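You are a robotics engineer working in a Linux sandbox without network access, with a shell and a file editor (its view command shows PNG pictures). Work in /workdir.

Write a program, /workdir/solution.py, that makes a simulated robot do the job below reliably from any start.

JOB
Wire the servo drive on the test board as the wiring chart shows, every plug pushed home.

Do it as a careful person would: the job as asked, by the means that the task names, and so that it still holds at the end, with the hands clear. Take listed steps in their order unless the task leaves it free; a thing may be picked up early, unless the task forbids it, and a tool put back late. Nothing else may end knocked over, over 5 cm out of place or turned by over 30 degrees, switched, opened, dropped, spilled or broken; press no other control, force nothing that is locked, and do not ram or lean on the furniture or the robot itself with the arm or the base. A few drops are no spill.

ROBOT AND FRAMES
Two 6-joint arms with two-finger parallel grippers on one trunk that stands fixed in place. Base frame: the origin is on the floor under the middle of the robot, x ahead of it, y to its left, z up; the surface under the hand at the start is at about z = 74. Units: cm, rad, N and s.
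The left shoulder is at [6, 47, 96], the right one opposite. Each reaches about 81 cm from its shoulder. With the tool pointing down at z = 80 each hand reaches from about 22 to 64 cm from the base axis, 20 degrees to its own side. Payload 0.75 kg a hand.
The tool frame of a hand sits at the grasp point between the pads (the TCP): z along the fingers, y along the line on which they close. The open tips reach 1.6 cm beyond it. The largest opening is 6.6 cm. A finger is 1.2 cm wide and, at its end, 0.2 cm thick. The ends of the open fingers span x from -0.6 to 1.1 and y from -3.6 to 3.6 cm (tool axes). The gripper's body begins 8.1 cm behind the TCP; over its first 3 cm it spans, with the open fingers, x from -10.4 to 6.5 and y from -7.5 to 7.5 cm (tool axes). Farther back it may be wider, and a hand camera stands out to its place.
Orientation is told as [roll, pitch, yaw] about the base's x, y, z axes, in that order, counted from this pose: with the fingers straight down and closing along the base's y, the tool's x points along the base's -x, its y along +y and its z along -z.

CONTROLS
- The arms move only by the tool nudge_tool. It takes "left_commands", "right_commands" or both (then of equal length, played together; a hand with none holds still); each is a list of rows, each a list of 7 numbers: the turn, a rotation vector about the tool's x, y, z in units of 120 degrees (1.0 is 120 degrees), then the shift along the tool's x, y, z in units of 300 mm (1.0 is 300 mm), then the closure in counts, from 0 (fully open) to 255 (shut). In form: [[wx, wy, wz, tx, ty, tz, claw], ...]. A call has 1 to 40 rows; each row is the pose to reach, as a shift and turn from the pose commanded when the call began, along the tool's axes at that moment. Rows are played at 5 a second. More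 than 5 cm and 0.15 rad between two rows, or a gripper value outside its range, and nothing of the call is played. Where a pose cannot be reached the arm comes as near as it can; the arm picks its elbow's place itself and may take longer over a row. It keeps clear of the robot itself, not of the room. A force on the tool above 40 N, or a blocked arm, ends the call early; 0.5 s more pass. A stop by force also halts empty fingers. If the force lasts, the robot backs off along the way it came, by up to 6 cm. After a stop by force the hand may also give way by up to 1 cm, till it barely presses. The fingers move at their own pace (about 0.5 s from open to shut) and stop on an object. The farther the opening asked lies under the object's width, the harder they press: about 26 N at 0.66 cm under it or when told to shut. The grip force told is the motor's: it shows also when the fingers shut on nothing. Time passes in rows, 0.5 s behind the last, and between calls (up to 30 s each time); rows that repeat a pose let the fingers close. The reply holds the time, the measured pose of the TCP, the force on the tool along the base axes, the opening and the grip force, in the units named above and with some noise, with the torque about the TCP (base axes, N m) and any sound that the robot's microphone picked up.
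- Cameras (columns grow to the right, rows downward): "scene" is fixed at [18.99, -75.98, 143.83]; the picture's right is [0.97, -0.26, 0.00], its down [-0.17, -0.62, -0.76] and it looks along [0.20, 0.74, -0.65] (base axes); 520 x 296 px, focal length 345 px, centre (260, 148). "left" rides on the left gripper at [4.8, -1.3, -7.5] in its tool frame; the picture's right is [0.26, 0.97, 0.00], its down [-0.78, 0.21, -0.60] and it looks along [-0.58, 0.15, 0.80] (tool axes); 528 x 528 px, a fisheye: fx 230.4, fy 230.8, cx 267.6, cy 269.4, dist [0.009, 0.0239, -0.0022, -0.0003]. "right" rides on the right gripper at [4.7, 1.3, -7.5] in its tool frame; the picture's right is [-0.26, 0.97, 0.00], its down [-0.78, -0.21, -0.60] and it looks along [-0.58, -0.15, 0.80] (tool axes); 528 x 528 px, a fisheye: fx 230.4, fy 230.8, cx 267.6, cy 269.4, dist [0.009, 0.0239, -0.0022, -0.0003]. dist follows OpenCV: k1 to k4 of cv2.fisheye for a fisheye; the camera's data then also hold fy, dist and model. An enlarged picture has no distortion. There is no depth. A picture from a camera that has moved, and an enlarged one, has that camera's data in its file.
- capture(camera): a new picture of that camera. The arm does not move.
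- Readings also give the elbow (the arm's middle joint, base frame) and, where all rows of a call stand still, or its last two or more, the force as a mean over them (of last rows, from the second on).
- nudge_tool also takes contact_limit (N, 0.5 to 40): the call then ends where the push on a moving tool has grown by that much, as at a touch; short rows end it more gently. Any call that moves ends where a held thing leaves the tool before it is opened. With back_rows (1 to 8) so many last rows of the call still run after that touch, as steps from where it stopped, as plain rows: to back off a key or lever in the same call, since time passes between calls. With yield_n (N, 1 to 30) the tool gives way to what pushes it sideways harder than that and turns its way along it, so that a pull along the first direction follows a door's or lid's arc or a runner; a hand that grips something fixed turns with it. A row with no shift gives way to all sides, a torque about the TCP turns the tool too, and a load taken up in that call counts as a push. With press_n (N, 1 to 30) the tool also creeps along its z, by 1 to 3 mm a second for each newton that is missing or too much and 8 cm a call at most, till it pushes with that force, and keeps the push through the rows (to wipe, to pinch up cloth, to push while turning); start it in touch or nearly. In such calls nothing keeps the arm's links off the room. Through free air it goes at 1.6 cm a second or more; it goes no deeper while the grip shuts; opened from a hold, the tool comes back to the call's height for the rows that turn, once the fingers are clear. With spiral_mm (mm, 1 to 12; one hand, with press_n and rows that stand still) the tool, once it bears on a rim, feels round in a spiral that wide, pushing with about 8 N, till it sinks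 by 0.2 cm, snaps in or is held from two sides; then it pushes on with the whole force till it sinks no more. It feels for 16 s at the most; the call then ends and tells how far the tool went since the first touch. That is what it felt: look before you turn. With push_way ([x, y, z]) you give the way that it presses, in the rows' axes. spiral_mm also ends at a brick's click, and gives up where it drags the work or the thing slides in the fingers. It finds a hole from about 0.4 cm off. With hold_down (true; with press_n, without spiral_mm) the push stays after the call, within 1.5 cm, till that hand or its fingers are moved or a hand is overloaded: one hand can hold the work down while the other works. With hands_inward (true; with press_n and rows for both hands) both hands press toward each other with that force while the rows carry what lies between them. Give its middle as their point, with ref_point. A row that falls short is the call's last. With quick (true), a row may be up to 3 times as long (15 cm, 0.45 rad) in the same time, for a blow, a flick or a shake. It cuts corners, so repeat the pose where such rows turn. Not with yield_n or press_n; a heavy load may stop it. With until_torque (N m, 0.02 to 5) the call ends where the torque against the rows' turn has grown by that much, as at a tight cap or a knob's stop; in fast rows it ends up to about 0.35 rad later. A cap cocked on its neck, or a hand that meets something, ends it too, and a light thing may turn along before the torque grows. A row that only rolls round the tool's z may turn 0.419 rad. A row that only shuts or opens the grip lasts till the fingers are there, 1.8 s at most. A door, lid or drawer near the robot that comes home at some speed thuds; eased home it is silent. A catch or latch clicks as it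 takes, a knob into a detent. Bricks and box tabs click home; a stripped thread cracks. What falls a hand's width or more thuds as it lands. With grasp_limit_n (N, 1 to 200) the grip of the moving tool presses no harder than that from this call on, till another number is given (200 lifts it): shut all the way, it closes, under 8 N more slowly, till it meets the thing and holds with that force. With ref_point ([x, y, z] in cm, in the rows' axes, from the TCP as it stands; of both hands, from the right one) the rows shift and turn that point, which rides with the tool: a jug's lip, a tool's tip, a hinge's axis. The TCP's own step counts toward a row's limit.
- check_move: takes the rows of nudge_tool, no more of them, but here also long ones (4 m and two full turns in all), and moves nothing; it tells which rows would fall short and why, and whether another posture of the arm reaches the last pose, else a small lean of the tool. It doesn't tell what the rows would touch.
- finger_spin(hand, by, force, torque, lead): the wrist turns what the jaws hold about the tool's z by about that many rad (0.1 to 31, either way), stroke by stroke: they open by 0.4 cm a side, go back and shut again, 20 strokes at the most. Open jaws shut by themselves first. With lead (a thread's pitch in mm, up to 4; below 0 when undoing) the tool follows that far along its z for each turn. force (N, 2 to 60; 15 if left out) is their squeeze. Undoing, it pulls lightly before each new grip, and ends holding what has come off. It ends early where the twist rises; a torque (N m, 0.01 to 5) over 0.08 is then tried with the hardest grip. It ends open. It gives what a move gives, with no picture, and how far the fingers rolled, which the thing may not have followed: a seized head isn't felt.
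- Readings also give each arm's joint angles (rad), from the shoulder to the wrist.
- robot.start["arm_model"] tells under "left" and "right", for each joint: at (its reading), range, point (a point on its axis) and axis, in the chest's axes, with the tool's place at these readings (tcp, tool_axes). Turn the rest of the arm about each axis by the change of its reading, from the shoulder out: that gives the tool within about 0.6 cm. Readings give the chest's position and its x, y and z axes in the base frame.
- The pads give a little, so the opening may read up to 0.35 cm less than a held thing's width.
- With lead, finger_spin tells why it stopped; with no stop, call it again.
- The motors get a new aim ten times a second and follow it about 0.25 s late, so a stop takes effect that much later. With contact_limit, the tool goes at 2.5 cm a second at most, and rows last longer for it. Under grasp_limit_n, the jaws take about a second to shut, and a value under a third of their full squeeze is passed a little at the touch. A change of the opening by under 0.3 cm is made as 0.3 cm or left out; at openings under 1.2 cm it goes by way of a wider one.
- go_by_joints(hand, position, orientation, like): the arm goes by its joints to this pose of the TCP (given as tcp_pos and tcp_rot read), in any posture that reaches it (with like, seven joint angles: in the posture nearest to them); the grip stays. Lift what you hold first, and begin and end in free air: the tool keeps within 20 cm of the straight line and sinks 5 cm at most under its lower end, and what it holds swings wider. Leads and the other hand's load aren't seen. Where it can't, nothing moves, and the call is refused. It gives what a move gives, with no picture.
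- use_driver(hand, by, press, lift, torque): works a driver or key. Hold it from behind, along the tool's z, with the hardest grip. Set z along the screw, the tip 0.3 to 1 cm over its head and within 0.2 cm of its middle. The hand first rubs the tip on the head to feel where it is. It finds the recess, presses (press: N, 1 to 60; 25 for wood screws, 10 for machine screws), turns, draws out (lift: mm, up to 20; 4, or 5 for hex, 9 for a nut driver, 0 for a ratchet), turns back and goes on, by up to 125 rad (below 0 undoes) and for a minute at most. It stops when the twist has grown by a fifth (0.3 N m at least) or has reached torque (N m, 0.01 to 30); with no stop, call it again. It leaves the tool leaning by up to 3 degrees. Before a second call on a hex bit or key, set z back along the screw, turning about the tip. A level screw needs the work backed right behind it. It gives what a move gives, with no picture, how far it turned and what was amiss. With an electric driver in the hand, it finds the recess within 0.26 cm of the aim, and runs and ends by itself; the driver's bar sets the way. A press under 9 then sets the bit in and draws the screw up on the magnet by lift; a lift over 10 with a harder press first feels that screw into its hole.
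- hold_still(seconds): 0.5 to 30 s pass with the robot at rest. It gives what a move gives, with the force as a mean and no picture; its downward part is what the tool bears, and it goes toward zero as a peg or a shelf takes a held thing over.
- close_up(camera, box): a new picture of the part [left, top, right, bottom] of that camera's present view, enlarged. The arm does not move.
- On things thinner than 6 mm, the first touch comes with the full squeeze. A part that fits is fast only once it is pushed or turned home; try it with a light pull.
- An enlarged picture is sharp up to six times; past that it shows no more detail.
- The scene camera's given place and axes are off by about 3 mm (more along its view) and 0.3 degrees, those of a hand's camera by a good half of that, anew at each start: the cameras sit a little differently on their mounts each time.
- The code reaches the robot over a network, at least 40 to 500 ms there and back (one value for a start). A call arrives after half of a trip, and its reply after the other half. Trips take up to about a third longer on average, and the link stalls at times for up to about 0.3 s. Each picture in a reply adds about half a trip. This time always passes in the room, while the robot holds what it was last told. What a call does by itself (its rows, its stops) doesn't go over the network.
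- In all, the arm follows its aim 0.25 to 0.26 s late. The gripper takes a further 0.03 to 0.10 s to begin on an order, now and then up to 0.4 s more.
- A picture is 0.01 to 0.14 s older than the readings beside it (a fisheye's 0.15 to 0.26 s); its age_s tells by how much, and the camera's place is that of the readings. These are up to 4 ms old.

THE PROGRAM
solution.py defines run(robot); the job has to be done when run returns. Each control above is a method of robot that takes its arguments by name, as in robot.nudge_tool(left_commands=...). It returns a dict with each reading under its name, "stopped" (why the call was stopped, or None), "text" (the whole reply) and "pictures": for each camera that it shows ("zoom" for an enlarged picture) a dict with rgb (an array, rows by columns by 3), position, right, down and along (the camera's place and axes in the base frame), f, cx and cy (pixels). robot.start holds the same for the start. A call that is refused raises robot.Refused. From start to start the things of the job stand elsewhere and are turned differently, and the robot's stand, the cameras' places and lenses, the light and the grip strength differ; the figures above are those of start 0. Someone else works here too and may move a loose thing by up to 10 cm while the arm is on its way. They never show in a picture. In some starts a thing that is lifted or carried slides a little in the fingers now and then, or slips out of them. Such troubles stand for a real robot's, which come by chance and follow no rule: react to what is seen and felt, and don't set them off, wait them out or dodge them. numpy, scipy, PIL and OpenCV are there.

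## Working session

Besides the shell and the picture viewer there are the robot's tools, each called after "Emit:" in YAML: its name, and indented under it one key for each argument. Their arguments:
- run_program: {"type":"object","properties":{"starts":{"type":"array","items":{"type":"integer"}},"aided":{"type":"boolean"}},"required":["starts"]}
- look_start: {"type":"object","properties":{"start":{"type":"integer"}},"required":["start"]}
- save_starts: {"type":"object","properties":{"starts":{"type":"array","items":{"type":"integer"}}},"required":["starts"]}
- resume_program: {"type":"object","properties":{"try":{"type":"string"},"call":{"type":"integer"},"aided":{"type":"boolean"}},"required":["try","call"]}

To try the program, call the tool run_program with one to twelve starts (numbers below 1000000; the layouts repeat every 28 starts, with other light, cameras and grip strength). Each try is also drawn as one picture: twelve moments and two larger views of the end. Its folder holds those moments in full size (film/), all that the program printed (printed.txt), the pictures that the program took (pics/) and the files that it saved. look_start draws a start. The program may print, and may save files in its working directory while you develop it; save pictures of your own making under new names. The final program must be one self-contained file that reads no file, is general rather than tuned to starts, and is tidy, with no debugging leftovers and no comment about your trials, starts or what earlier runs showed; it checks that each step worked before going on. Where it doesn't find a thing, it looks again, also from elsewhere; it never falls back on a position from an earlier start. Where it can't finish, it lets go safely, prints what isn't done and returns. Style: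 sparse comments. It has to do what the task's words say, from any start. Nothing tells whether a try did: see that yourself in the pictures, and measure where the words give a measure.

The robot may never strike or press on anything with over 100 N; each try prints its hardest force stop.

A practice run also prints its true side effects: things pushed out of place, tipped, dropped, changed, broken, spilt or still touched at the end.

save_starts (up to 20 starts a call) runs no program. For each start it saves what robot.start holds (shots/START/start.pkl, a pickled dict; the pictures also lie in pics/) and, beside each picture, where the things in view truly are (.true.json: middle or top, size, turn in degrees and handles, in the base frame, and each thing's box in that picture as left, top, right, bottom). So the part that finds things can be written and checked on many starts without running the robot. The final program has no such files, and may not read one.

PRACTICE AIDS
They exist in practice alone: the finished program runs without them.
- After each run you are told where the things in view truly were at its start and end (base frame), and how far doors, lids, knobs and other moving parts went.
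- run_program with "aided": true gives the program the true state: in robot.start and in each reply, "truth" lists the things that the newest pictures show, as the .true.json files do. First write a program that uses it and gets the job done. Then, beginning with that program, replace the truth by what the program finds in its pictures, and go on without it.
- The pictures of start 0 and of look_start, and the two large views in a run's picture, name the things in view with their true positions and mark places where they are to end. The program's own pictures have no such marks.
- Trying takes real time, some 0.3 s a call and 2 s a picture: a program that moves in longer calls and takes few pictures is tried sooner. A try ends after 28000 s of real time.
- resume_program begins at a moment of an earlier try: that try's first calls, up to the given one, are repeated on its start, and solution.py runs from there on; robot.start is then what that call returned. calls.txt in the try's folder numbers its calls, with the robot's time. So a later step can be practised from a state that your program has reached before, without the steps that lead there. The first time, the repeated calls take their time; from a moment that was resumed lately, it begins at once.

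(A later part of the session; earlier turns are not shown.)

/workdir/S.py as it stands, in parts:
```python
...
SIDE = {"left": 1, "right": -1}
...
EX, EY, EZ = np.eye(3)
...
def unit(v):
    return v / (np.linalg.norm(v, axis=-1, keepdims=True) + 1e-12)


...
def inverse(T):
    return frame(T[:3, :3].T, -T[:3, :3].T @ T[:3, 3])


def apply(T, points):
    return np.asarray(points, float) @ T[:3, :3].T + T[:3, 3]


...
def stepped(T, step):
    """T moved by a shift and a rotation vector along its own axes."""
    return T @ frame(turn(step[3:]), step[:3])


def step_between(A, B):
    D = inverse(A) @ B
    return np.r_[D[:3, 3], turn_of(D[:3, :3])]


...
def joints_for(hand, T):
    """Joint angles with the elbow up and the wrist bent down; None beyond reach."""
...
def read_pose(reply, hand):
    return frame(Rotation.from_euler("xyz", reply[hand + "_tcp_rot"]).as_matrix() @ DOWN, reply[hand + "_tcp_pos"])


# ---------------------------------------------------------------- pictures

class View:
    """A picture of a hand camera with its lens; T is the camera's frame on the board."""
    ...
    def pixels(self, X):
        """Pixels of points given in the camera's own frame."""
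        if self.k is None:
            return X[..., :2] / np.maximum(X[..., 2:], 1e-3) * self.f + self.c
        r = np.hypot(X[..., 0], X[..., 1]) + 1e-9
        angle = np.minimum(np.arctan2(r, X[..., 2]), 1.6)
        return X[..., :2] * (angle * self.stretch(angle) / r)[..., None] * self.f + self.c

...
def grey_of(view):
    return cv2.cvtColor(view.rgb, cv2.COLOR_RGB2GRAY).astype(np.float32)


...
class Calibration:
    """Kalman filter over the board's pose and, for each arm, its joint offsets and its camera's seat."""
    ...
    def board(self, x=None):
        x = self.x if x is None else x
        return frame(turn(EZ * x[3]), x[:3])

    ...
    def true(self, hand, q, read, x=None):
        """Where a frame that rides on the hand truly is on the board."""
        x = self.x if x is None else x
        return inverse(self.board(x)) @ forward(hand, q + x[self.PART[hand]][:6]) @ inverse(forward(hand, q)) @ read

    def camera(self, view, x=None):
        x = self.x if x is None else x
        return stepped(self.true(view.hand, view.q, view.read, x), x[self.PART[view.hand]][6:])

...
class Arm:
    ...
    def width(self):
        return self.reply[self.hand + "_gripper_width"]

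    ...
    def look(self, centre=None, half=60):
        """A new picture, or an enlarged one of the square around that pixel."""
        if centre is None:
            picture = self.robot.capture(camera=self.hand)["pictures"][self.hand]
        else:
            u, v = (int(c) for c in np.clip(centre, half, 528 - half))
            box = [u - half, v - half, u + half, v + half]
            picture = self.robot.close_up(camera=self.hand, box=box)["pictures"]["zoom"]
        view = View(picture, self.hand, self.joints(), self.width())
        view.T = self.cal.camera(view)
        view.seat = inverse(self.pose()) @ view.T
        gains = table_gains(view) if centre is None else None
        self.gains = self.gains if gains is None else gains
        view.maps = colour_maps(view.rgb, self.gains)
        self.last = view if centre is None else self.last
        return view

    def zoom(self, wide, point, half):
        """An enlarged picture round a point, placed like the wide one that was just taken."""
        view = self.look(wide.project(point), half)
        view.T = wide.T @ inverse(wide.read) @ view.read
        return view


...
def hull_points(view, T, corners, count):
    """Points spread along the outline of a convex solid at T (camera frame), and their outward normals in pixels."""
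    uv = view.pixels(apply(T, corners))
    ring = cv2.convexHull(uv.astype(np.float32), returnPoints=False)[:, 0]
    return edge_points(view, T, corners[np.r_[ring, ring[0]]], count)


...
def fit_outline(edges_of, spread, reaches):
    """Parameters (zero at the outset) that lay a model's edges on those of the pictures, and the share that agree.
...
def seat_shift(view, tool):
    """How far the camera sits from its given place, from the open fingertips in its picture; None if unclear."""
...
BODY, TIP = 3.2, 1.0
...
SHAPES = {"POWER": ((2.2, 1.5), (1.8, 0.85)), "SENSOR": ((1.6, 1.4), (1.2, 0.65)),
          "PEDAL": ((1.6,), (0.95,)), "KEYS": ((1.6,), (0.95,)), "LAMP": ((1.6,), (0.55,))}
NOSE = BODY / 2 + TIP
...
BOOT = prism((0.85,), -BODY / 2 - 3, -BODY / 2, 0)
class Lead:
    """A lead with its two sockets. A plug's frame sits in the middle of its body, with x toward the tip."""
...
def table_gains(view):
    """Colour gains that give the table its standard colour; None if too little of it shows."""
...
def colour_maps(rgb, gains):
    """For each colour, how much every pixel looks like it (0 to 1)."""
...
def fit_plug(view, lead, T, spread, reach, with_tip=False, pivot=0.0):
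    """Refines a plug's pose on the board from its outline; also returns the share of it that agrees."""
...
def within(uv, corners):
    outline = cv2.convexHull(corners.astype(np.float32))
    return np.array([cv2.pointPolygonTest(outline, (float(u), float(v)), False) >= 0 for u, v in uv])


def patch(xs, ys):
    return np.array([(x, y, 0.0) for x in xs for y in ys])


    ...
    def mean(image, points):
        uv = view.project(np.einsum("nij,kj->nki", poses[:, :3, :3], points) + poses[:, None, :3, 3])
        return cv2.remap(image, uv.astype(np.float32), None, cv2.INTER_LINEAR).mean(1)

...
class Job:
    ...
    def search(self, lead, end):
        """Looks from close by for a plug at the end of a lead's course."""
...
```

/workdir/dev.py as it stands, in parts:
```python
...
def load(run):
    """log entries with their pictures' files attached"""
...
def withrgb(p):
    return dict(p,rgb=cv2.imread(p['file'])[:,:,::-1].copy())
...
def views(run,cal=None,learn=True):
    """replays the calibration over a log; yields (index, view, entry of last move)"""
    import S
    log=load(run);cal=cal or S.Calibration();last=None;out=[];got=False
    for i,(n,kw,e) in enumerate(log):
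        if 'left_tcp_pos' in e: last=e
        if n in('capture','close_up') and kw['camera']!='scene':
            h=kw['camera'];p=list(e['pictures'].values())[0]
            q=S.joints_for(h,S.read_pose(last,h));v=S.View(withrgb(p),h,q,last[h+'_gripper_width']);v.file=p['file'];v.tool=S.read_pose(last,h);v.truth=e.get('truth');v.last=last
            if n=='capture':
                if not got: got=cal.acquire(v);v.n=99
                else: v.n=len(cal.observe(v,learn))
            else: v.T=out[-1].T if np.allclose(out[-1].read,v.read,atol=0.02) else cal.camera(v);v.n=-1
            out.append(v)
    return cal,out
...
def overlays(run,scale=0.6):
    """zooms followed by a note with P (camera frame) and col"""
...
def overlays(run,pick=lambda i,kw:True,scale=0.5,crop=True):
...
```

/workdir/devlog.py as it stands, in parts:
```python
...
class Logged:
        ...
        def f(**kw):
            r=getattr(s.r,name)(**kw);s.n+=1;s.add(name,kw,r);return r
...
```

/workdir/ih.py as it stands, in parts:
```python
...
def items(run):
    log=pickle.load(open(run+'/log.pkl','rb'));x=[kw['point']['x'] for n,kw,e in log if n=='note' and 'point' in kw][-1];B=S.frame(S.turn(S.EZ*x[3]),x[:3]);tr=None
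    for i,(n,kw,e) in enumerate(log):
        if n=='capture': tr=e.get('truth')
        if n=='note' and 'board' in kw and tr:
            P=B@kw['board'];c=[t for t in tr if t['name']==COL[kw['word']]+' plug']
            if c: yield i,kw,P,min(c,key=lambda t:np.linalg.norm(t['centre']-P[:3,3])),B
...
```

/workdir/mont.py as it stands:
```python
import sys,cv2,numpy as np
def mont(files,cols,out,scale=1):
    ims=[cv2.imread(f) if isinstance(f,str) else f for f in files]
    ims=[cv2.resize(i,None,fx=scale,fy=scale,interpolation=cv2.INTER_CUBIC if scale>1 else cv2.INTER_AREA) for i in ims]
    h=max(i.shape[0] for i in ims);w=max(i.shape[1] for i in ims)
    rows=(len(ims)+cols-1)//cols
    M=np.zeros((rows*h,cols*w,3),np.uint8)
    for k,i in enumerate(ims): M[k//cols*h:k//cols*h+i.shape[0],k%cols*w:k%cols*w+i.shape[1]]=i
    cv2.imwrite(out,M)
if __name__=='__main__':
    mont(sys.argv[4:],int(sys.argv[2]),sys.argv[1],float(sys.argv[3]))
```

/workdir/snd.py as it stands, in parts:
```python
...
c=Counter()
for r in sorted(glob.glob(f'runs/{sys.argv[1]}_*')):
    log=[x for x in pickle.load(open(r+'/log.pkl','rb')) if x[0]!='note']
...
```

```bash
cd /workdir && sed -n '/^== call 57 /,/^== call 128 /p' runs/022_start2/o.txt | cut -c1-130 | grep -v "along" | head -24; cat > ih2.py <<'E'
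import re,glob,sys,numpy as np
rows=[]
for a in sys.argv[1:]:
  for r in sorted(glob.glob(f'runs/{a}_*')):
    L=open(r+'/o.txt').read().split('\n');col=None
    for i,l in enumerate(L):
        if l.startswith('== call'): call=l.split()[2]
        if l.startswith('PLAN'): col=l.split()[1];k=0
        if l.startswith('in hand'):
            k+=1
            v=[float(x) for x in re.findall(r'-?\d+\.?\d*',l)];m=re.search(r'T\[(.*)\] (\S+) (\S+)',L[i+1])
            e=next((x for x in L[i:] if x.startswith('enter')),'enter 0 9')
            if m: rows.append((r[5:8]+'s'+r.split('start')[1],call,col,k,v[:6],v[6],v[8],float(m[2]),float(m[3]),float(e.split()[2])))
for c in('black','yellow','blue','green','red'):
    a=np.array([x[5] for x in rows if x[2]==c and abs(x[8]-90)<5]);print(c,len(a),np.percentile(a,[0,5,25,50]))
for x in rows:
    if abs(x[8]-90)>=4 or x[5]<0.55 or x[9]<0.25: print(*x)
E
python3 ih2.py 022
```

```text
== call 57 t=106 cpu=18 home 1
  [('black', 2, np.int64(1)), ('yellow', 1, np.int64(0)), ('red', 2, np.int64(0)), ('green', 2, np.int64(0)), ('blue', 2, np.int64
   effort 4.6 0.14 0.14
PLAN yellow 4.6 left [0.5, 0, 0, -0.55, 1.3, 0.0] direct
close [ 0.    0.08 -0.    0.    0.02 -0.  ] [np.float32(1.35)]
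down [ 0.28 -0.08  0.16  0.    0.   -0.  ] dz -0.28 [-2.69  5.91  6.6 ] None
grip 1.54 None
EXP {'bias': np.float64(0.0), 'sink': np.float64(0.0)} 52.2
in hand [ 0.23 -0.   -0.19 -0.   -0.02  0.  ] 0.67 5 1.54
  run [-0.54 -0.02 -0.37] T[-0.06 -0.   -0.19] 1 90
  run [-0.4   0.05  0.09] T[0.14 0.1  0.21] 3 89
  run [-0.58  0.07 -0.01] T[0.44 0.1  0.01] 5 83
  in [-0.6  -0.16 -0.26] T[ 0.44 -0.   -0.19] 6 86
  E4 [-0.59 -0.17 -0.28] [-18.  13.   3.] T[ 0.44 -0.1  -0.19] 6 87 
  E8 [-0.57 -0.14 -0.28] [-23.  11.   3.] T[ 0.44 -0.1  -0.19] 6 87 
enter 8 -0.57
in hand [ 0.15  0.04  0.02  0.01 -0.02  0.04] 0.48 5 1.57
  run [-0.61 -0.06  0.04] T[ 0.54 -0.01  0.  ] 4 90
  in [-0.49 -0.16 -0.22] T[ 0.74 -0.21 -0.1 ] 3 96
  E4 [-0.42 -0.1  -0.23] [-16.   8.   4.] T[ 0.74 -0.11 -0.1 ] 3 96 
  E8 [-0.36 -0.1  -0.22] [-24.  12.   4.] T[ 0.84 -0.11 -0.1 ] 3 96 
enter 8 -0.36
  run [-0.77 -0.24 -0.09] T[ 0.44 -0.31  0.2 ] -0 95
  run [-0.72  0.14 -0.02] T[0.44 0.09 0.2 ] -0 95
black 28 [0.23  0.287 0.355 0.47 ]
yellow 20 [0.48  0.537 0.67  0.71 ]
blue 16 [0.57   0.6225 0.6775 0.725 ]
green 16 [0.68   0.71   0.7775 0.815 ]
red 18 [0.62   0.6285 0.71   0.755 ]
022s0 27 black 1 [0.2, 0.03, -0.18, 0.01, -0.03, 0.0] 0.52 2.09 1.0 90.0 0.39
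022s0 58 black 1 [0.08, 0.05, 0.05, 0.0, 0.01, 0.01] 0.54 2.09 -0.0 91.0 0.45
022s0 108 yellow 1 [0.16, 0.1, 0.06, 0.01, -0.03, 0.0] 0.6 1.48 2.0 82.0 0.24
022s0 558 black 1 [0.4, 0.07, -0.26, -0.0, -0.08, 0.02] 0.5 2.13 3.0 89.0 0.38
022s0 632 black 1 [0.4, 0.08, -0.19, -0.0, -0.04, -0.01] 0.53 2.09 1.0 89.0 0.38
022s1 27 yellow 1 [0.18, 0.08, -0.15, 0.02, -0.13, 0.02] 0.54 1.48 -0.0 86.0 -0.08
022s1 309 black 1 [-0.15, 0.03, 0.21, -0.0, 0.03, -0.01] 0.28 2.1 2.0 91.0 -0.24
022s1 309 black 2 [-0.07, 0.07, 0.15, -0.01, -0.03, 0.03] 0.36 2.07 -1.0 92.0 0.31
022s1 351 black 1 [0.01, -0.02, -0.11, -0.01, -0.12, -0.01] 0.3 2.07 1.0 87.0 -0.31
022s1 351 black 2 [0.24, 0.02, -0.12, 0.0, -0.03, 0.01] 0.33 2.07 -0.0 90.0 0.33
022s1 625 black 1 [-0.11, 0.02, -0.02, -0.01, -0.09, -0.01] 0.31 2.1 3.0 88.0 -0.2
022s1 625 black 2 [-0.01, 0.02, 0.06, -0.01, -0.04, -0.0] 0.23 2.07 1.0 90.0 0.01
022s1 739 black 1 [0.6, 0.02, -0.33, 0.0, -0.02, 0.0] 0.37 2.07 -0.0 88.0 0.29
022s2 57 yellow 1 [0.23, -0.0, -0.19, -0.0, -0.02, 0.0] 0.67 1.54 1.0 90.0 -0.57
022s2 57 yellow 2 [0.15, 0.04, 0.02, 0.01, -0.02, 0.04] 0.48 1.57 4.0 90.0 -0.36
022s2 157 black 1 [0.31, -0.03, -0.13, 0.0, -0.01, -0.0] 0.46 2.09 1.0 90.0 0.51
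022s2 186 black 1 [0.29, 0.01, -0.09, 0.01, -0.02, 0.01] 0.4 2.09 -0.0 90.0 0.37
022s2 631 black 1 [0.18, 0.0, 0.17, -0.02, 0.02, 0.01] 0.54 2.12 1.0 89.0 0.4
022s3 27 black 1 [0.08, 0.03, -0.09, -0.0, -0.07, 0.0] 0.41 2.07 0.0 89.0 0.43
022s3 53 black 1 [0.06, 0.05, 0.06, -0.02, -0.0, -0.03] 0.34 2.15 -1.0 91.0 0.07
022s3 53 black 2 [0.13, 0.05, 0.03, 0.01, -0.01, -0.0] 0.51 2.11 -1.0 91.0 0.34
022s3 89 yellow 1 [0.2, 0.1, -0.15, -0.02, -0.08, 0.02] 0.63 1.48 -1.0 92.0 0.03
022s3 546 black 1 [-0.1, 0.08, 0.35, -0.02, -0.04, 0.01] 0.31 2.11 1.0 100.0 0.54
022s3 582 black 1 [0.11, 0.08, -0.1, -0.0, -0.05, 0.01] 0.48 2.11 0.0 90.0 0.33
022s4 150 blue 1 [-0.05, 0.09, -0.02, 0.0, -0.12, 0.01] 0.64 1.44 -2.0 94.0 0.45
022s4 181 black 1 [0.25, 0.07, -0.14, 0.0, -0.03, 0.01] 0.48 2.09 0.0 90.0 0.31
022s4 340 black 1 [0.21, 0.05, -0.04, -0.0, 0.1, -0.01] 0.63 2.09 0.0 86.0 0.38
022s5 157 black 1 [0.05, 0.02, -0.07, 0.02, -0.01, 0.01] 0.37 2.2 1.0 91.0 0.45
022s5 573 red 1 [-0.06, -0.02, 0.07, -0.0, -0.02, 0.01] 0.86 1.45 0.0 90.0 0.03
022s6 27 black 1 [0.17, 0.07, 0.27, -0.03, -0.05, 0.01] 0.54 2.11 0.0 90.0 0.39
022s6 57 black 1 [0.16, 0.02, 0.1, -0.01, 0.03, -0.01] 0.38 2.08 0.0 90.0 0.35
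022s6 369 red 1 [-0.05, -0.08, 0.17, 0.0, 0.0, 0.0] 0.87 1.45 0.0 91.0 -0.03
022s6 550 black 1 [-0.12, 0.06, 0.03, 0.01, -0.04, 0.01] 0.3 2.08 0.0 83.0 -0.21
022s6 550 black 2 [-0.19, 0.02, 0.11, 0.0, 0.0, 0.01] 0.3 2.08 0.0 85.0 -0.29
022s6 646 black 1 [-0.19, 0.03, 0.36, -0.0, 0.09, 0.01] 0.33 2.08 0.0 90.0 0.48
022s7 27 black 1 [0.35, 0.04, -0.15, -0.0, -0.03, -0.01] 0.52 2.09 0.0 90.0 0.31
022s7 55 black 1 [0.1, 0.06, 0.28, -0.01, -0.14, 0.01] 0.49 2.29 -4.0 123.0 0.53
022s7 89 black 1 [0.31, 0.07, -0.09, 0.0, -0.01, -0.01] 0.49 2.09 0.0 90.0 0.4
```

```bash
cd /workdir && cat > ov.py <<'E'
import sys
from dev import *
# ov.py cols scale run:from:to[:max]  overlays of notes between those calls
ims=[]
for a in sys.argv[3:]:
    r,lo,hi,*m=a.split(':');r='runs/'+r.replace('s','_start');log=load(r)
    call=np.cumsum([x[0]!='note' for x in log])-1
    ims+=overlays(r,lambda i,kw:int(lo)<=call[i]<=int(hi),float(sys.argv[2]))[:int(m[0]) if m else 99]
mont(ims,int(sys.argv[1]),'v/a.png',1.0)
E
python3 ov.py 4 0.62 022s2:57:100:3 022s1:309:340:3 022s1:351:380:3 022s4:181:215:2 022s7:55:80:2 022s0:108:140:3
```

```text
(no output)
```

View /workdir/v/a.png

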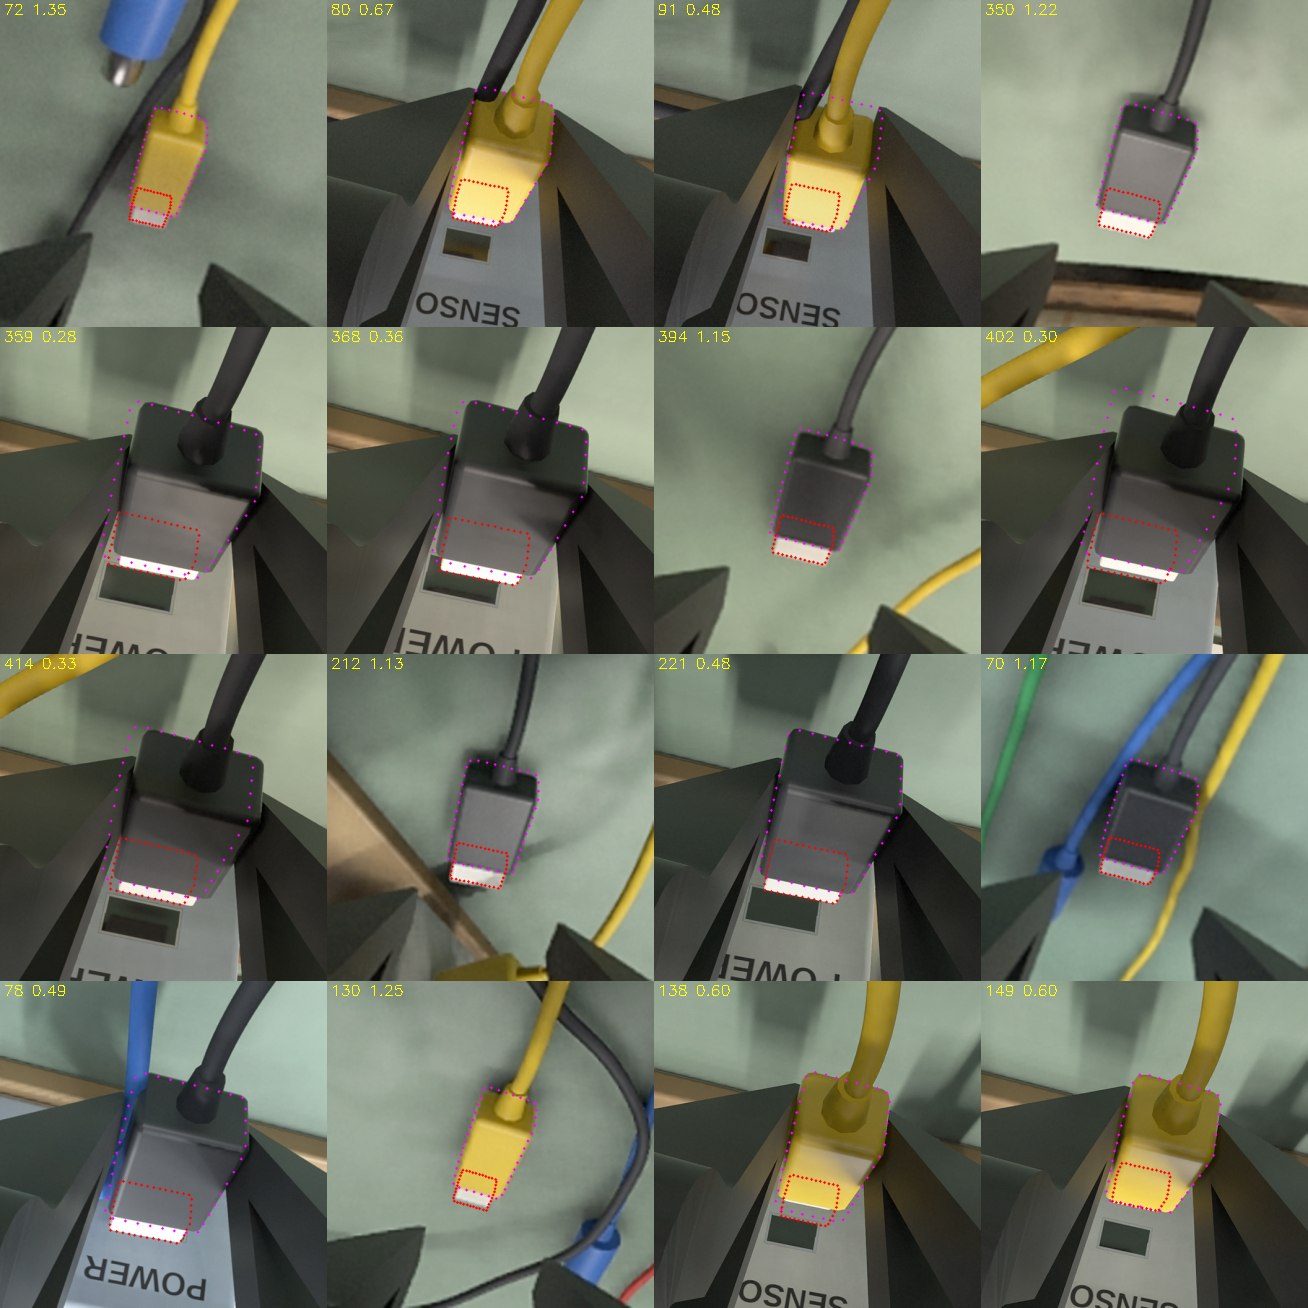

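```bash
cd /workdir && cat > t5.py <<'E'
import pickle,numpy as np,re
np.set_printoptions(precision=3,suppress=True,linewidth=200)
for s in range(8):
    r=f'runs/022_start{s}';pts=pickle.load(open(r+'/points.pkl','rb'));ks=sorted(pts)
    L=open(r+'/o.txt').read().split('\n')
    print(s,L[0],L[1])
    for k in (ks[0],ks[10]): x=pts[k]['x'];print('   ',k,x[:4],x[10:16],x[22:28])
    d={'left':[],'right':[]}
    for l in L:
        if l.startswith('PLAN'): h=l.split()[3];c=l.split()[1]
        if l.startswith('in hand') and c!='black': d[h].append(float(re.findall(r'-?\d+\.?\d*',l)[1]))
    print('   ',d)
E
python3 t5.py
```

```text
0 seat [ 0.26  0.23 -0.08] seat [-0.05  0.11  0.48]
    27 [52.    -7.061 78.263 -0.016] [ 0.287  0.272 -0.056  0.002 -0.002 -0.003] [-0.006  0.102  0.572 -0.     0.001 -0.001]
    326 [51.987 -7.092 78.311 -0.016] [ 0.331  0.35  -0.046  0.003 -0.001 -0.006] [-0.018  0.132  0.628  0.     0.    -0.001]
    {'left': [0.1, 0.09], 'right': [-0.07, -0.04, -0.03, -0.03, -0.02, -0.03, -0.04]}
1 seat [0.2  0.12 0.42] seat [-0.06 -0.33 -0.12]
    27 [52.729  3.815 78.307  0.003] [ 0.286  0.149  0.486  0.003  0.002 -0.004] [-0.115 -0.297 -0.08  -0.002 -0.     0.004]
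    293 [52.877  3.862 78.399  0.003] [ 0.341  0.177  0.51   0.004  0.004 -0.006] [-0.133 -0.226 -0.052 -0.005  0.     0.005]
    {'left': [0.08, 0.09, 0.09, 0.17], 'right': [-0.08, -0.04, 0.0, -0.13, -0.08]}
2 seat [ 0.19 -0.06 -0.25] seat [0.05 0.07 0.12]
    27 [46.892 -1.311 78.114  0.006] [ 0.195 -0.051 -0.191 -0.     0.002  0.001] [ 0.118  0.14   0.093 -0.004  0.    -0.004]
    379 [46.864 -1.392 78.088  0.002] [ 0.164 -0.076 -0.158  0.002  0.001  0.002] [ 0.151  0.166  0.055 -0.004  0.002 -0.005]
    {'left': [0.03, -0.0, 0.04, -0.02], 'right': [0.03, 0.04, 0.09, 0.02, 0.08, 0.05]}
3 seat [-0.03 -0.05  0.37] seat [ 0.06 -0.07  0.06]
    27 [47.369 -0.953 78.172  0.01 ] [-0.002  0.     0.407  0.    -0.    -0.002] [ 0.082 -0.035  0.09  -0.001  0.002  0.   ]
    343 [47.42 -0.95 78.14  0.01] [ 0.003  0.022  0.432  0.001 -0.001 -0.002] [ 0.085 -0.011  0.096  0.     0.003  0.001]
    {'left': [0.1, 0.06, 0.09], 'right': [0.01, 0.01, 0.05, 0.02, 0.04, 0.02]}
4 seat [ 0.18 -0.11 -0.34] seat [-0.08  0.09  0.08]
    27 [51.589  8.556 78.173 -0.002] [ 0.18  -0.058 -0.302 -0.001  0.    -0.   ] [-0.052  0.112  0.127 -0.003  0.001 -0.   ]
    259 [51.599  8.557 78.151 -0.003] [ 0.166 -0.03  -0.273  0.001  0.     0.   ] [ 0.004  0.114  0.159 -0.002  0.003 -0.003]
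    {'left': [0.05, 0.11, 0.06, 0.04], 'right': [0.06, 0.09, 0.09, 0.09]}
5 seat [ 0.06 -0.06  0.02] seat [-0.14  0.03 -0.27]
    27 [52.291  3.477 78.151 -0.003] [ 0.11  -0.012  0.067  0.001 -0.    -0.003] [-0.11   0.099 -0.277 -0.005  0.    -0.002]
    238 [52.364  3.399 78.085 -0.006] [ 0.15  -0.006  0.082  0.001 -0.001 -0.005] [-0.128  0.137 -0.31  -0.005  0.001 -0.   ]
    {'left': [0.1, 0.07, 0.04], 'right': [-0.07, -0.06, -0.03, -0.03, -0.02, -0.01]}
6 seat [0.1  0.08 0.44] seat [0.1  0.05 0.  ]
    27 [47.167 -6.753 78.196 -0.005] [ 0.14   0.114  0.475 -0.001 -0.001 -0.002] [ 0.132  0.089  0.02  -0.005  0.001 -0.001]
    315 [47.158 -6.867 78.204 -0.007] [ 0.207  0.147  0.485 -0.003 -0.001 -0.006] [ 0.099  0.135  0.03  -0.005 -0.001 -0.   ]
    {'left': [0.06], 'right': [-0.12, -0.11, -0.09, -0.05, -0.08, -0.04, -0.08, -0.08]}
7 seat [ 0.02 -0.1  -0.24] seat [0.08 0.03 0.2 ]
    27 [47.146  3.596 78.174 -0.001] [ 0.044 -0.049 -0.205 -0.001  0.001 -0.002] [ 0.093  0.069  0.209 -0.002  0.001  0.   ]
    259 [47.156  3.593 78.156 -0.001] [ 0.041 -0.037 -0.186  0.     0.002 -0.001] [ 0.111  0.104  0.218 -0.001  0.002  0.   ]
    {'left': [0.05, 0.1], 'right': [-0.01, -0.03, -0.0, 0.01, 0.04, 0.01]}
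```

```bash
cd /workdir && cat > mkih.py <<'E'
from dev import *
import S,sys,re,os
from S import *
out=pickle.load(open('ihset.pkl','rb')) if os.path.exists('ihset.pkl') else {}
os.makedirs('keep',exist_ok=True)
for r in sorted(glob.glob(f'runs/{sys.argv[1]}_*')):
    log=load(r);L=open(r+'/o.txt').read().split('\n');steps=iter([l for l in L if l.startswith('in hand')]);st=log[0][2]
    mount={}
    for h in SIDE:
        v=View(withrgb(st['pictures'][h]),h,None);t=read_pose(st,h);s=seat_shift(v,t);mount[h]=inverse(t)@stepped(v.read,np.r_[s,0,0,0])
    call=-1;gains={};cal=Calibration()
    for i,(n,kw,e) in enumerate(log):
        call+=n!='note'
        if 'left_tcp_pos' in e: last=e
        if n=='note' and 'point' in kw: cal.x=kw['point']['x'];cols={w:c for w,c,_ in kw['point']['leads']}
        if n=='capture':
            h=kw['camera'];wide=list(e['pictures'].values())[0]
            if wide['file'] and call>27:
                v=View(withrgb(wide),h,joints_for(h,read_pose(last,h)),last[h+'_gripper_width']);v.T=cal.camera(v);v.seat=mount[h];g=table_gains(v)
                if g is not None: gains[h]=g
        if n=='close_up': zoom=list(e['pictures'].values())[0];tr=e.get('truth')
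        if n=='note' and 'board' in kw:
            s=np.array([float(x) for x in re.findall(r'-?\d+\.?\d*',next(steps))][:6])
            if not zoom['file'] or not tr: continue
            v=View(withrgb(zoom),h,None);w=View(withrgb(wide),h,None);T=kw['board']@inverse(kw['P'])
            tool=cal.true(h,joints_for(h,read_pose(last,h)),read_pose(last,h))
            prior=kw['board']@inverse(stepped(np.eye(4),s));held=kw.get('held',inverse(tool)@prior)
            if 'held' not in kw: held[1,3]=0
            seen=T@inverse(v.read)@w.read@inverse(mount[h])
            B=inverse(cal.board());t=[t for t in tr if t['name']==cols[kw['word']]+' plug']
            if not t: continue
            t=min(t,key=lambda t:np.linalg.norm(apply(B,t['centre'])-prior[:3,3]))
            key=r[5:8]+'s'+r.split('start')[1]+f':{call}';f='keep/'+key.replace(':','_')+'.png';cv2.imwrite(f,cv2.imread(zoom['file']))
            out[key]=dict(pic=dict(zoom,file=f),hand=h,T=T,prior=prior,held=held,seen=seen,word=kw['word'],colour=cols[kw['word']],gains=gains[h],truth=t,old=kw['board'])
pickle.dump(out,open('ihset.pkl','wb'));print(len(out))
E
python3 mkih.py 022
cat > ih3.py <<'E'
from dev import *
import S,sys
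from S import *
D=pickle.load(open('ihset.pkl','rb'))
def prep(d):
    v=View(withrgb(d['pic']),d['hand'],None);v.T=d['T'];v.maps=colour_maps(v.rgb,d['gains']);return v,Lead(d['word'],d['colour'])
def pitch(P): return np.degrees(np.arcsin(-P[2,0]))
def evaluate(name,f,cols=('black','yellow','round')):
    for c in cols:
        R=[];keys=[]
        for k,d in D.items():
            if (d['colour'] if d['word'] in('POWER','SENSOR') else 'round')!=c or abs(d['truth']['tilt']-90)>15: continue
            v,l=prep(d);P0=d['seen']@d['held'];P,a=f(v,l,P0,d);s=step_between(P0,P);d['new']=P
            tp=90-d['truth']['tilt'];tz=d['truth']['centre'][2]-78.2-NOSE*np.sin(np.radians(tp))
            tx=(d['truth']['centre'][0]-45.8+3+2.5)%5-2.5-3+1
            R.append([tp-pitch(P0),pitch(P)-pitch(P0),s[1],a,apply(P,NOSE*EX)[2]-tz,s[0],s[2],apply(P0,NOSE*EX)[2]-tz,apply(P,NOSE*EX)[0]-tx,apply(P0,NOSE*EX)[0]-tx]);keys.append(k)
        R=np.array(R);b=np.polyfit(R[:,1],R[:,0],1);res=R[:,0]-np.polyval(b,R[:,1])
        print(f"{name} {c} n{len(R)} pitch prior {R[:,0].mean():.1f}±{R[:,0].std():.1f} fit {b} res {res.std():.2f} | lat {R[:,2].mean():.3f}±{R[:,2].std():.3f} ag {R[:,3].mean():.2f} min {R[:,3].min():.2f} | z {R[:,4].mean():.2f}±{R[:,4].std():.2f} (prior {R[:,7].mean():.2f}±{R[:,7].std():.2f}) x {R[:,8].mean():.2f}±{R[:,8].std():.2f} (prior {R[:,9].mean():.2f}±{R[:,9].std():.2f})",[(keys[i],round(res[i],1)) for i in np.argsort(-abs(res))[:2]])
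sp=lambda l:[0.4,0.06,0.3,0.03*l.flat,0.1,0.03]
if __name__=='__main__':
    evaluate('old',lambda v,l,P0,d:fit_plug(v,l,d['prior'],sp(l),0.5,l.flat))
    evaluate('seen',lambda v,l,P0,d:fit_plug(v,l,P0,sp(l),0.5,l.flat))
E
python3 ih3.py | sed 's/np.float64//g'
```

```text
103
old black n32 pitch prior 0.3±3.4 fit [0.604 1.23 ] res 3.05 | lat -0.029±0.092 ag 0.43 min 0.21 | z -0.02±0.18 (prior -0.11±0.25) x 0.18±0.21 (prior 0.15±0.17) [('022s3:564', (-11.2)), ('022s6:578', (6.4))]
old yellow n21 pitch prior 0.9±3.3 fit [0.807 2.078] res 2.10 | lat 0.042±0.029 ag 0.70 min 0.45 | z -0.01±0.13 (prior 0.00±0.12) x 0.20±0.17 (prior 0.09±0.21) [('022s0:127', (7.4)), ('022s1:44', (4.5))]
old round n50 pitch prior 0.0±1.6 fit [0.841 0.704] res 0.82 | lat -0.003±0.019 ag 0.76 min 0.60 | z 0.01±0.05 (prior -0.01±0.09) x 0.06±0.07 (prior 0.17±0.15) [('022s1:207', (1.8)), ('022s0:251', (1.6))]
seen black n32 pitch prior 0.3±3.4 fit [0.883 1.868] res 2.47 | lat 0.037±0.023 ag 0.46 min 0.33 | z -0.08±0.15 (prior -0.11±0.25) x 0.32±0.16 (prior 0.15±0.17) [('022s3:564', (-10.0)), ('022s4:357', (7.3))]
seen yellow n21 pitch prior 0.9±3.3 fit [0.942 2.087] res 1.87 | lat 0.042±0.030 ag 0.71 min 0.31 | z -0.05±0.09 (prior 0.00±0.12) x 0.24±0.09 (prior 0.09±0.21) [('022s0:127', (7.8)), ('022s2:84', (-2.3))]
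seen round n50 pitch prior 0.0±1.6 fit [0.894 0.762] res 0.91 | lat -0.003±0.014 ag 0.75 min 0.54 | z 0.01±0.05 (prior -0.01±0.09) x 0.06±0.06 (prior 0.17±0.15) [('022s4:167', (-2.4)), ('022s0:251', (1.7))]
```

```bash
cd /workdir && cat > ih4.py <<'E'
from ih3 import *
def rounded(size,r):
    half=np.r_[BODY,size]/2-r
    d=unit(np.array([(x,y,z) for x in(0,.5,1) for y in(0,.5,1) for z in(0,.5,1) if max(x,y,z)==1]))
    return np.array([(half+r*e)*[a,b,c] for e in d for a in(1,-1) for b in(1,-1) for c in(1,-1)])
def fit2(view,lead,T,spread,reach,ridge=0,inner=0.06):
    start=inverse(view.T)@T;free=np.flatnonzero(spread);bright=np.log(cv2.GaussianBlur(grey_of(view),(0,0),1.5)+15)*ridge
    def place(x):
        step=np.zeros(6);step[free]=x;return stepped(start,step)
    def edges_of(x):
        here=place(x);points,normals=hull_points(view,here,lead.body,64)
        keep=~within(view.pixels(apply(here,points)),view.pixels(apply(here,BOOT)))
        groups=[(view,view.maps[lead.colour],place,points[keep],normals[keep])]
        points,normals=hull_points(view,here,lead.tip,48)
        keep=~within(view.pixels(apply(here,points)),view.pixels(apply(here,lead.body)))
        if keep.sum()>3: groups.append((view,view.maps['white'],place,points[keep],normals[keep]))
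        if ridge:
            p=patch([-BODY/2+inner],np.linspace(-1,1,14)*(lead.width/2-0.25))+EZ*(lead.height/2-inner)
            n=unit(view.pixels(apply(here,p-0.1*EX-0.1*EZ))-view.pixels(apply(here,p)))
            groups.append((view,bright,place,p,n))
        return groups
    x,a=fit_outline(edges_of,np.asarray(spread)[free],np.repeat(np.geomspace(reach,0.07,5),2))
    return view.T@place(x),a
def var(r=None,ridge=0,dark=0,reach=0.5):
    def f(v,l,P0,d):
        if r: l.body=rounded(SHAPES[l.word][0],r)
        if dark: v.maps['black']=-dark*np.log(cv2.GaussianBlur(grey_of(v),(0,0),1.5)+15)
        return fit2(v,l,P0,sp(l),reach,ridge)
    return f
if __name__=='__main__':
  for kw in (dict(r=0.15),dict(r=0.25),dict(r=0.35),dict(r=0.25,ridge=1),dict(r=0.25,dark=1),dict(r=0.25,ridge=1,dark=1),dict(r=0.25,ridge=1.5,dark=0.7)):
    evaluate(str(kw),var(**kw),('black','yellow') if 'dark' not in kw else ('black',))
E
python3 ih4.py | sed 's/np.float64//g'
```

```text
{'r': 0.15} black n32 pitch prior 0.3±3.4 fit [0.864 1.482] res 2.57 | lat 0.040±0.027 ag 0.46 min 0.32 | z -0.08±0.14 (prior -0.11±0.25) x 0.32±0.15 (prior 0.15±0.17) [('022s3:564', (-10.9)), ('022s4:357', (7.4))]
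{'r': 0.15} yellow n21 pitch prior 0.9±3.3 fit [0.964 1.885] res 1.88 | lat 0.046±0.033 ag 0.69 min 0.34 | z -0.06±0.09 (prior 0.00±0.12) x 0.27±0.11 (prior 0.09±0.21) [('022s0:127', (7.7)), ('022s2:84', (-3.0))]
{'r': 0.25} black n32 pitch prior 0.3±3.4 fit [0.397 0.675] res 3.25 | lat 0.027±0.022 ag 0.48 min 0.36 | z -0.02±0.20 (prior -0.11±0.25) x 0.20±0.21 (prior 0.15±0.17) [('022s3:564', (-13.8)), ('022s4:357', (7.9))]
{'r': 0.25} yellow n21 pitch prior 0.9±3.3 fit [1.032 1.231] res 2.10 | lat 0.020±0.024 ag 0.69 min 0.40 | z 0.06±0.07 (prior 0.00±0.12) x 0.02±0.11 (prior 0.09±0.21) [('022s0:127', (8.9)), ('022s0:137', (1.7))]
{'r': 0.35} black n32 pitch prior 0.3±3.4 fit [0.356 0.46 ] res 3.27 | lat 0.010±0.022 ag 0.48 min 0.39 | z 0.09±0.20 (prior -0.11±0.25) x -0.00±0.24 (prior 0.15±0.17) [('022s3:564', (-12.8)), ('022s4:357', (8.3))]
{'r': 0.35} yellow n21 pitch prior 0.9±3.3 fit [0.265 1.015] res 3.18 | lat 0.014±0.040 ag 0.65 min 0.51 | z 0.18±0.11 (prior 0.00±0.12) x -0.14±0.15 (prior 0.09±0.21) [('022s0:137', (7.8)), ('022s0:127', (7.6))]
{'r': 0.25, 'ridge': 1} black n32 pitch prior 0.3±3.4 fit [1.075 0.928] res 1.84 | lat 0.026±0.027 ag 0.43 min 0.25 | z -0.01±0.12 (prior -0.11±0.25) x 0.17±0.14 (prior 0.15±0.17) [('022s3:564', (-7.5)), ('022s0:576', (2.7))]
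{'r': 0.25, 'ridge': 1} yellow n21 pitch prior 0.9±3.3 fit [0.934 0.773] res 2.30 | lat 0.023±0.028 ag 0.59 min 0.35 | z 0.05±0.07 (prior 0.00±0.12) x 0.02±0.10 (prior 0.09±0.21) [('022s0:127', (9.0)), ('022s1:52', (-3.1))]
{'r': 0.25, 'dark': 1} black n32 pitch prior 0.3±3.4 fit [1.017 1.453] res 2.58 | lat 0.023±0.017 ag 0.51 min 0.25 | z 0.02±0.16 (prior -0.11±0.25) x 0.12±0.17 (prior 0.15±0.17) [('022s3:564', (-10.9)), ('022s4:357', (8.3))]
{'r': 0.25, 'ridge': 1, 'dark': 1} black n32 pitch prior 0.3±3.4 fit [1.03  1.098] res 2.44 | lat 0.013±0.025 ag 0.44 min 0.24 | z 0.03±0.16 (prior -0.11±0.25) x 0.07±0.09 (prior 0.15±0.17) [('022s3:564', (-8.5)), ('022s4:357', (8.5))]
{'r': 0.25, 'ridge': 1.5, 'dark': 0.7} black n32 pitch prior 0.3±3.4 fit [0.935 0.926] res 2.60 | lat 0.008±0.027 ag 0.41 min 0.18 | z 0.02±0.23 (prior -0.11±0.25) x 0.07±0.14 (prior 0.15±0.17) [('022s3:564', (-9.7)), ('022s4:357', (8.5))]
```

```bash
cd /workdir && cat > ih5.py <<'E'
from ih4 import *
def draw(v,l,P,txt):
    im=(255*(v.rgb[:,:,::-1]/255.)**0.7).astype(np.uint8).copy();C=inverse(v.T)@P
    for X,c in ((l.body,(255,0,255)),(l.tip,(0,0,255))):
        for u in v.pixels(apply(C,hull_points(v,C,X,50)[0])): cv2.circle(im,tuple(int(round(a)) for a in u),2,c,-1)
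    for u in v.pixels(apply(C,patch([-1.54],np.linspace(-1,1,8)*(l.width/2-.25))+EZ*(l.height/2-.06))): cv2.circle(im,tuple(int(round(a)) for a in u),2,(255,255,0),-1)
    cv2.putText(im,txt,(3,25),0,0.9,(0,255,255),2);return im
if __name__=='__main__':
  ims=[]
  for k in '022s3:564 022s4:357 022s6:578 022s0:576 022s0:127 022s0:137 022s1:52 022s1:44'.split():
    d=D[k];v,l=prep(d);P,a=var(r=0.25,ridge=1)(v,l,d['seen']@d['held'],d);ims.append(draw(v,l,P,f"{k} {pitch(P):.0f} true {90-d['truth']['tilt']}"))
  mont(ims,4,'v/a.png',0.7)
E
python3 ih5.py
```

```text
(no output)
```

View /workdir/v/a.png

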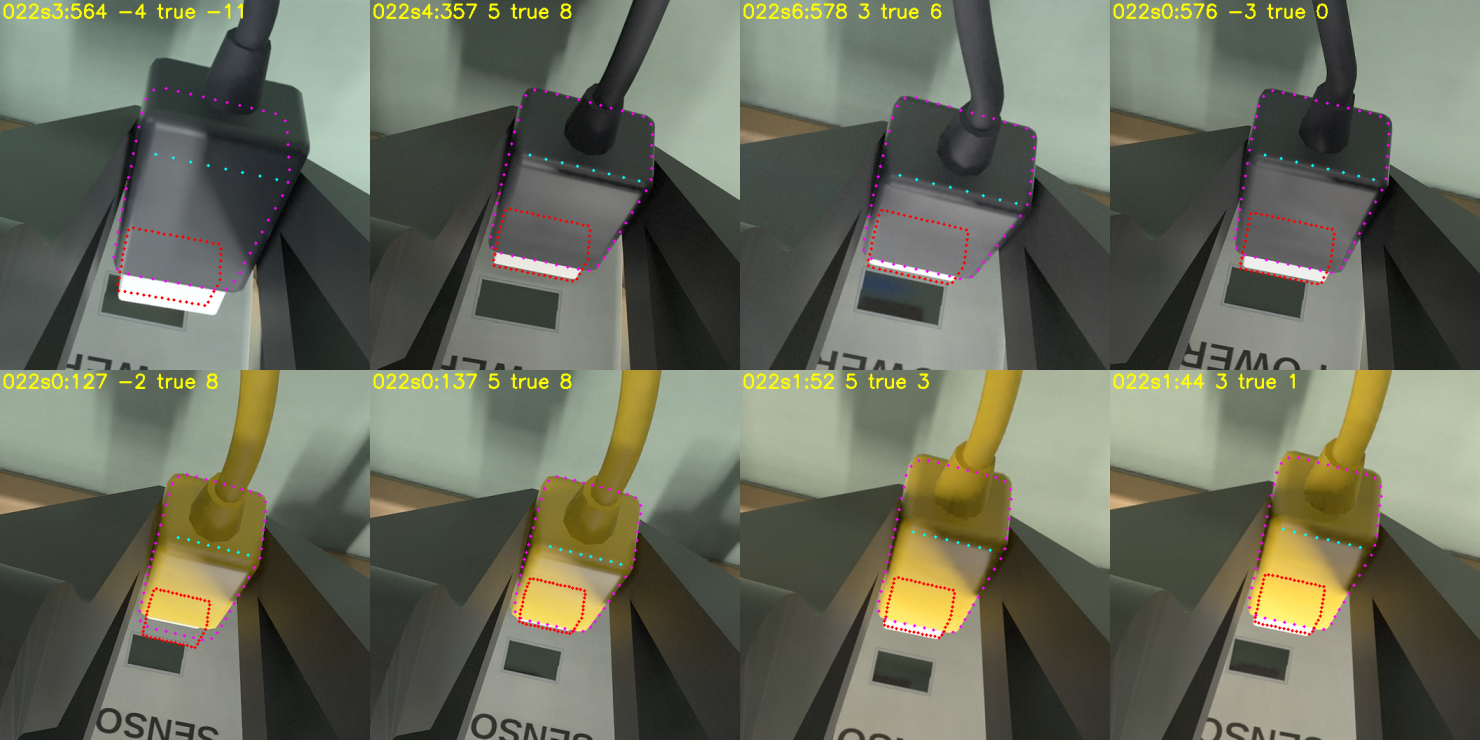

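```bash
cd /workdir && cat > ih6.py <<'E'
from ih4 import *
def multi(r,ridge,pen=0.02,starts=((0,0),(0,0.11),(0.3,-0.11)),reach=0.4):
    def f(v,l,P0,d):
        if l.flat: l.body=rounded(SHAPES[l.word][0],r)
        g=(lambda P:fit2(v,l,P,sp(l),reach,ridge)) if l.flat else (lambda P:fit_plug(v,l,P,sp(l),reach))
        fits=[(*g(stepped(P0,[0,0,z,0,p,0])),p) for z,p in starts]
        return max(fits,key=lambda f:f[1]-pen*(f[2]!=0))[:2]
    return f
if __name__=='__main__':
  for kw in (dict(r=0.2,ridge=1),dict(r=0.25,ridge=1),dict(r=0.25,ridge=0.6),dict(r=0.25,ridge=0),dict(r=0.3,ridge=1)):
    evaluate(str(kw),multi(**kw),('black','yellow'))
  evaluate('',multi(0,0),('round',))
E
python3 ih6.py | sed 's/np.float64//g'
```

```text
{'r': 0.2, 'ridge': 1} black n32 pitch prior 0.3±3.4 fit [0.871 1.014] res 1.34 | lat 0.032±0.032 ag 0.45 min 0.33 | z -0.03±0.07 (prior -0.11±0.25) x 0.21±0.11 (prior 0.15±0.17) [('022s0:44', (-3.2)), ('022s0:576', (2.4))]
{'r': 0.2, 'ridge': 1} yellow n21 pitch prior 0.9±3.3 fit [0.904 0.597] res 1.16 | lat 0.028±0.020 ag 0.61 min 0.36 | z -0.02±0.04 (prior 0.00±0.12) x 0.11±0.07 (prior 0.09±0.21) [('022s1:52', (-3.0)), ('022s1:44', (-2.4))]
{'r': 0.25, 'ridge': 1} black n32 pitch prior 0.3±3.4 fit [0.948 0.841] res 1.27 | lat 0.023±0.027 ag 0.45 min 0.37 | z 0.01±0.05 (prior -0.11±0.25) x 0.13±0.09 (prior 0.15±0.17) [('022s6:568', (3.3)), ('022s0:576', (2.4))]
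{'r': 0.25, 'ridge': 1} yellow n21 pitch prior 0.9±3.3 fit [1.128 0.369] res 1.08 | lat 0.021±0.025 ag 0.60 min 0.42 | z 0.04±0.05 (prior 0.00±0.12) x 0.01±0.07 (prior 0.09±0.21) [('022s1:52', (-3.0)), ('022s1:44', (-2.3))]
{'r': 0.25, 'ridge': 0.6} black n32 pitch prior 0.3±3.4 fit [0.975 0.802] res 1.06 | lat 0.023±0.022 ag 0.43 min 0.32 | z 0.01±0.05 (prior -0.11±0.25) x 0.13±0.09 (prior 0.15±0.17) [('022s6:568', (2.9)), ('022s0:576', (2.6))]
{'r': 0.25, 'ridge': 0.6} yellow n21 pitch prior 0.9±3.3 fit [1.133 0.608] res 0.70 | lat 0.020±0.021 ag 0.60 min 0.36 | z 0.05±0.05 (prior 0.00±0.12) x 0.00±0.07 (prior 0.09±0.21) [('022s1:44', (-2.0)), ('022s0:137', (1.8))]
{'r': 0.25, 'ridge': 0} black n32 pitch prior 0.3±3.4 fit [0.862 1.261] res 1.37 | lat 0.026±0.022 ag 0.51 min 0.40 | z 0.00±0.05 (prior -0.11±0.25) x 0.15±0.11 (prior 0.15±0.17) [('022s1:651', (4.1)), ('022s1:368', (2.6))]
{'r': 0.25, 'ridge': 0} yellow n21 pitch prior 0.9±3.3 fit [1.162 0.781] res 0.50 | lat 0.018±0.020 ag 0.72 min 0.42 | z 0.05±0.04 (prior 0.00±0.12) x 0.00±0.07 (prior 0.09±0.21) [('022s1:44', (1.0)), ('022s3:114', (0.7))]
{'r': 0.3, 'ridge': 1} black n32 pitch prior 0.3±3.4 fit [0.948 0.522] res 1.42 | lat 0.014±0.025 ag 0.45 min 0.35 | z 0.05±0.05 (prior -0.11±0.25) x 0.04±0.08 (prior 0.15±0.17) [('022s6:568', (3.4)), ('022s6:578', (3.3))]
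{'r': 0.3, 'ridge': 1} yellow n21 pitch prior 0.9±3.3 fit [ 1.124 -0.104] res 0.93 | lat 0.018±0.034 ag 0.59 min 0.38 | z 0.07±0.07 (prior 0.00±0.12) x -0.06±0.12 (prior 0.09±0.21) [('022s0:137', (2.9)), ('022s1:52', (-1.6))]
 round n50 pitch prior 0.0±1.6 fit [0.861 0.665] res 0.88 | lat -0.002±0.014 ag 0.78 min 0.59 | z 0.01±0.05 (prior -0.01±0.09) x 0.05±0.06 (prior 0.17±0.15) [('022s4:167', (-2.5)), ('022s1:465', (1.8))]
```

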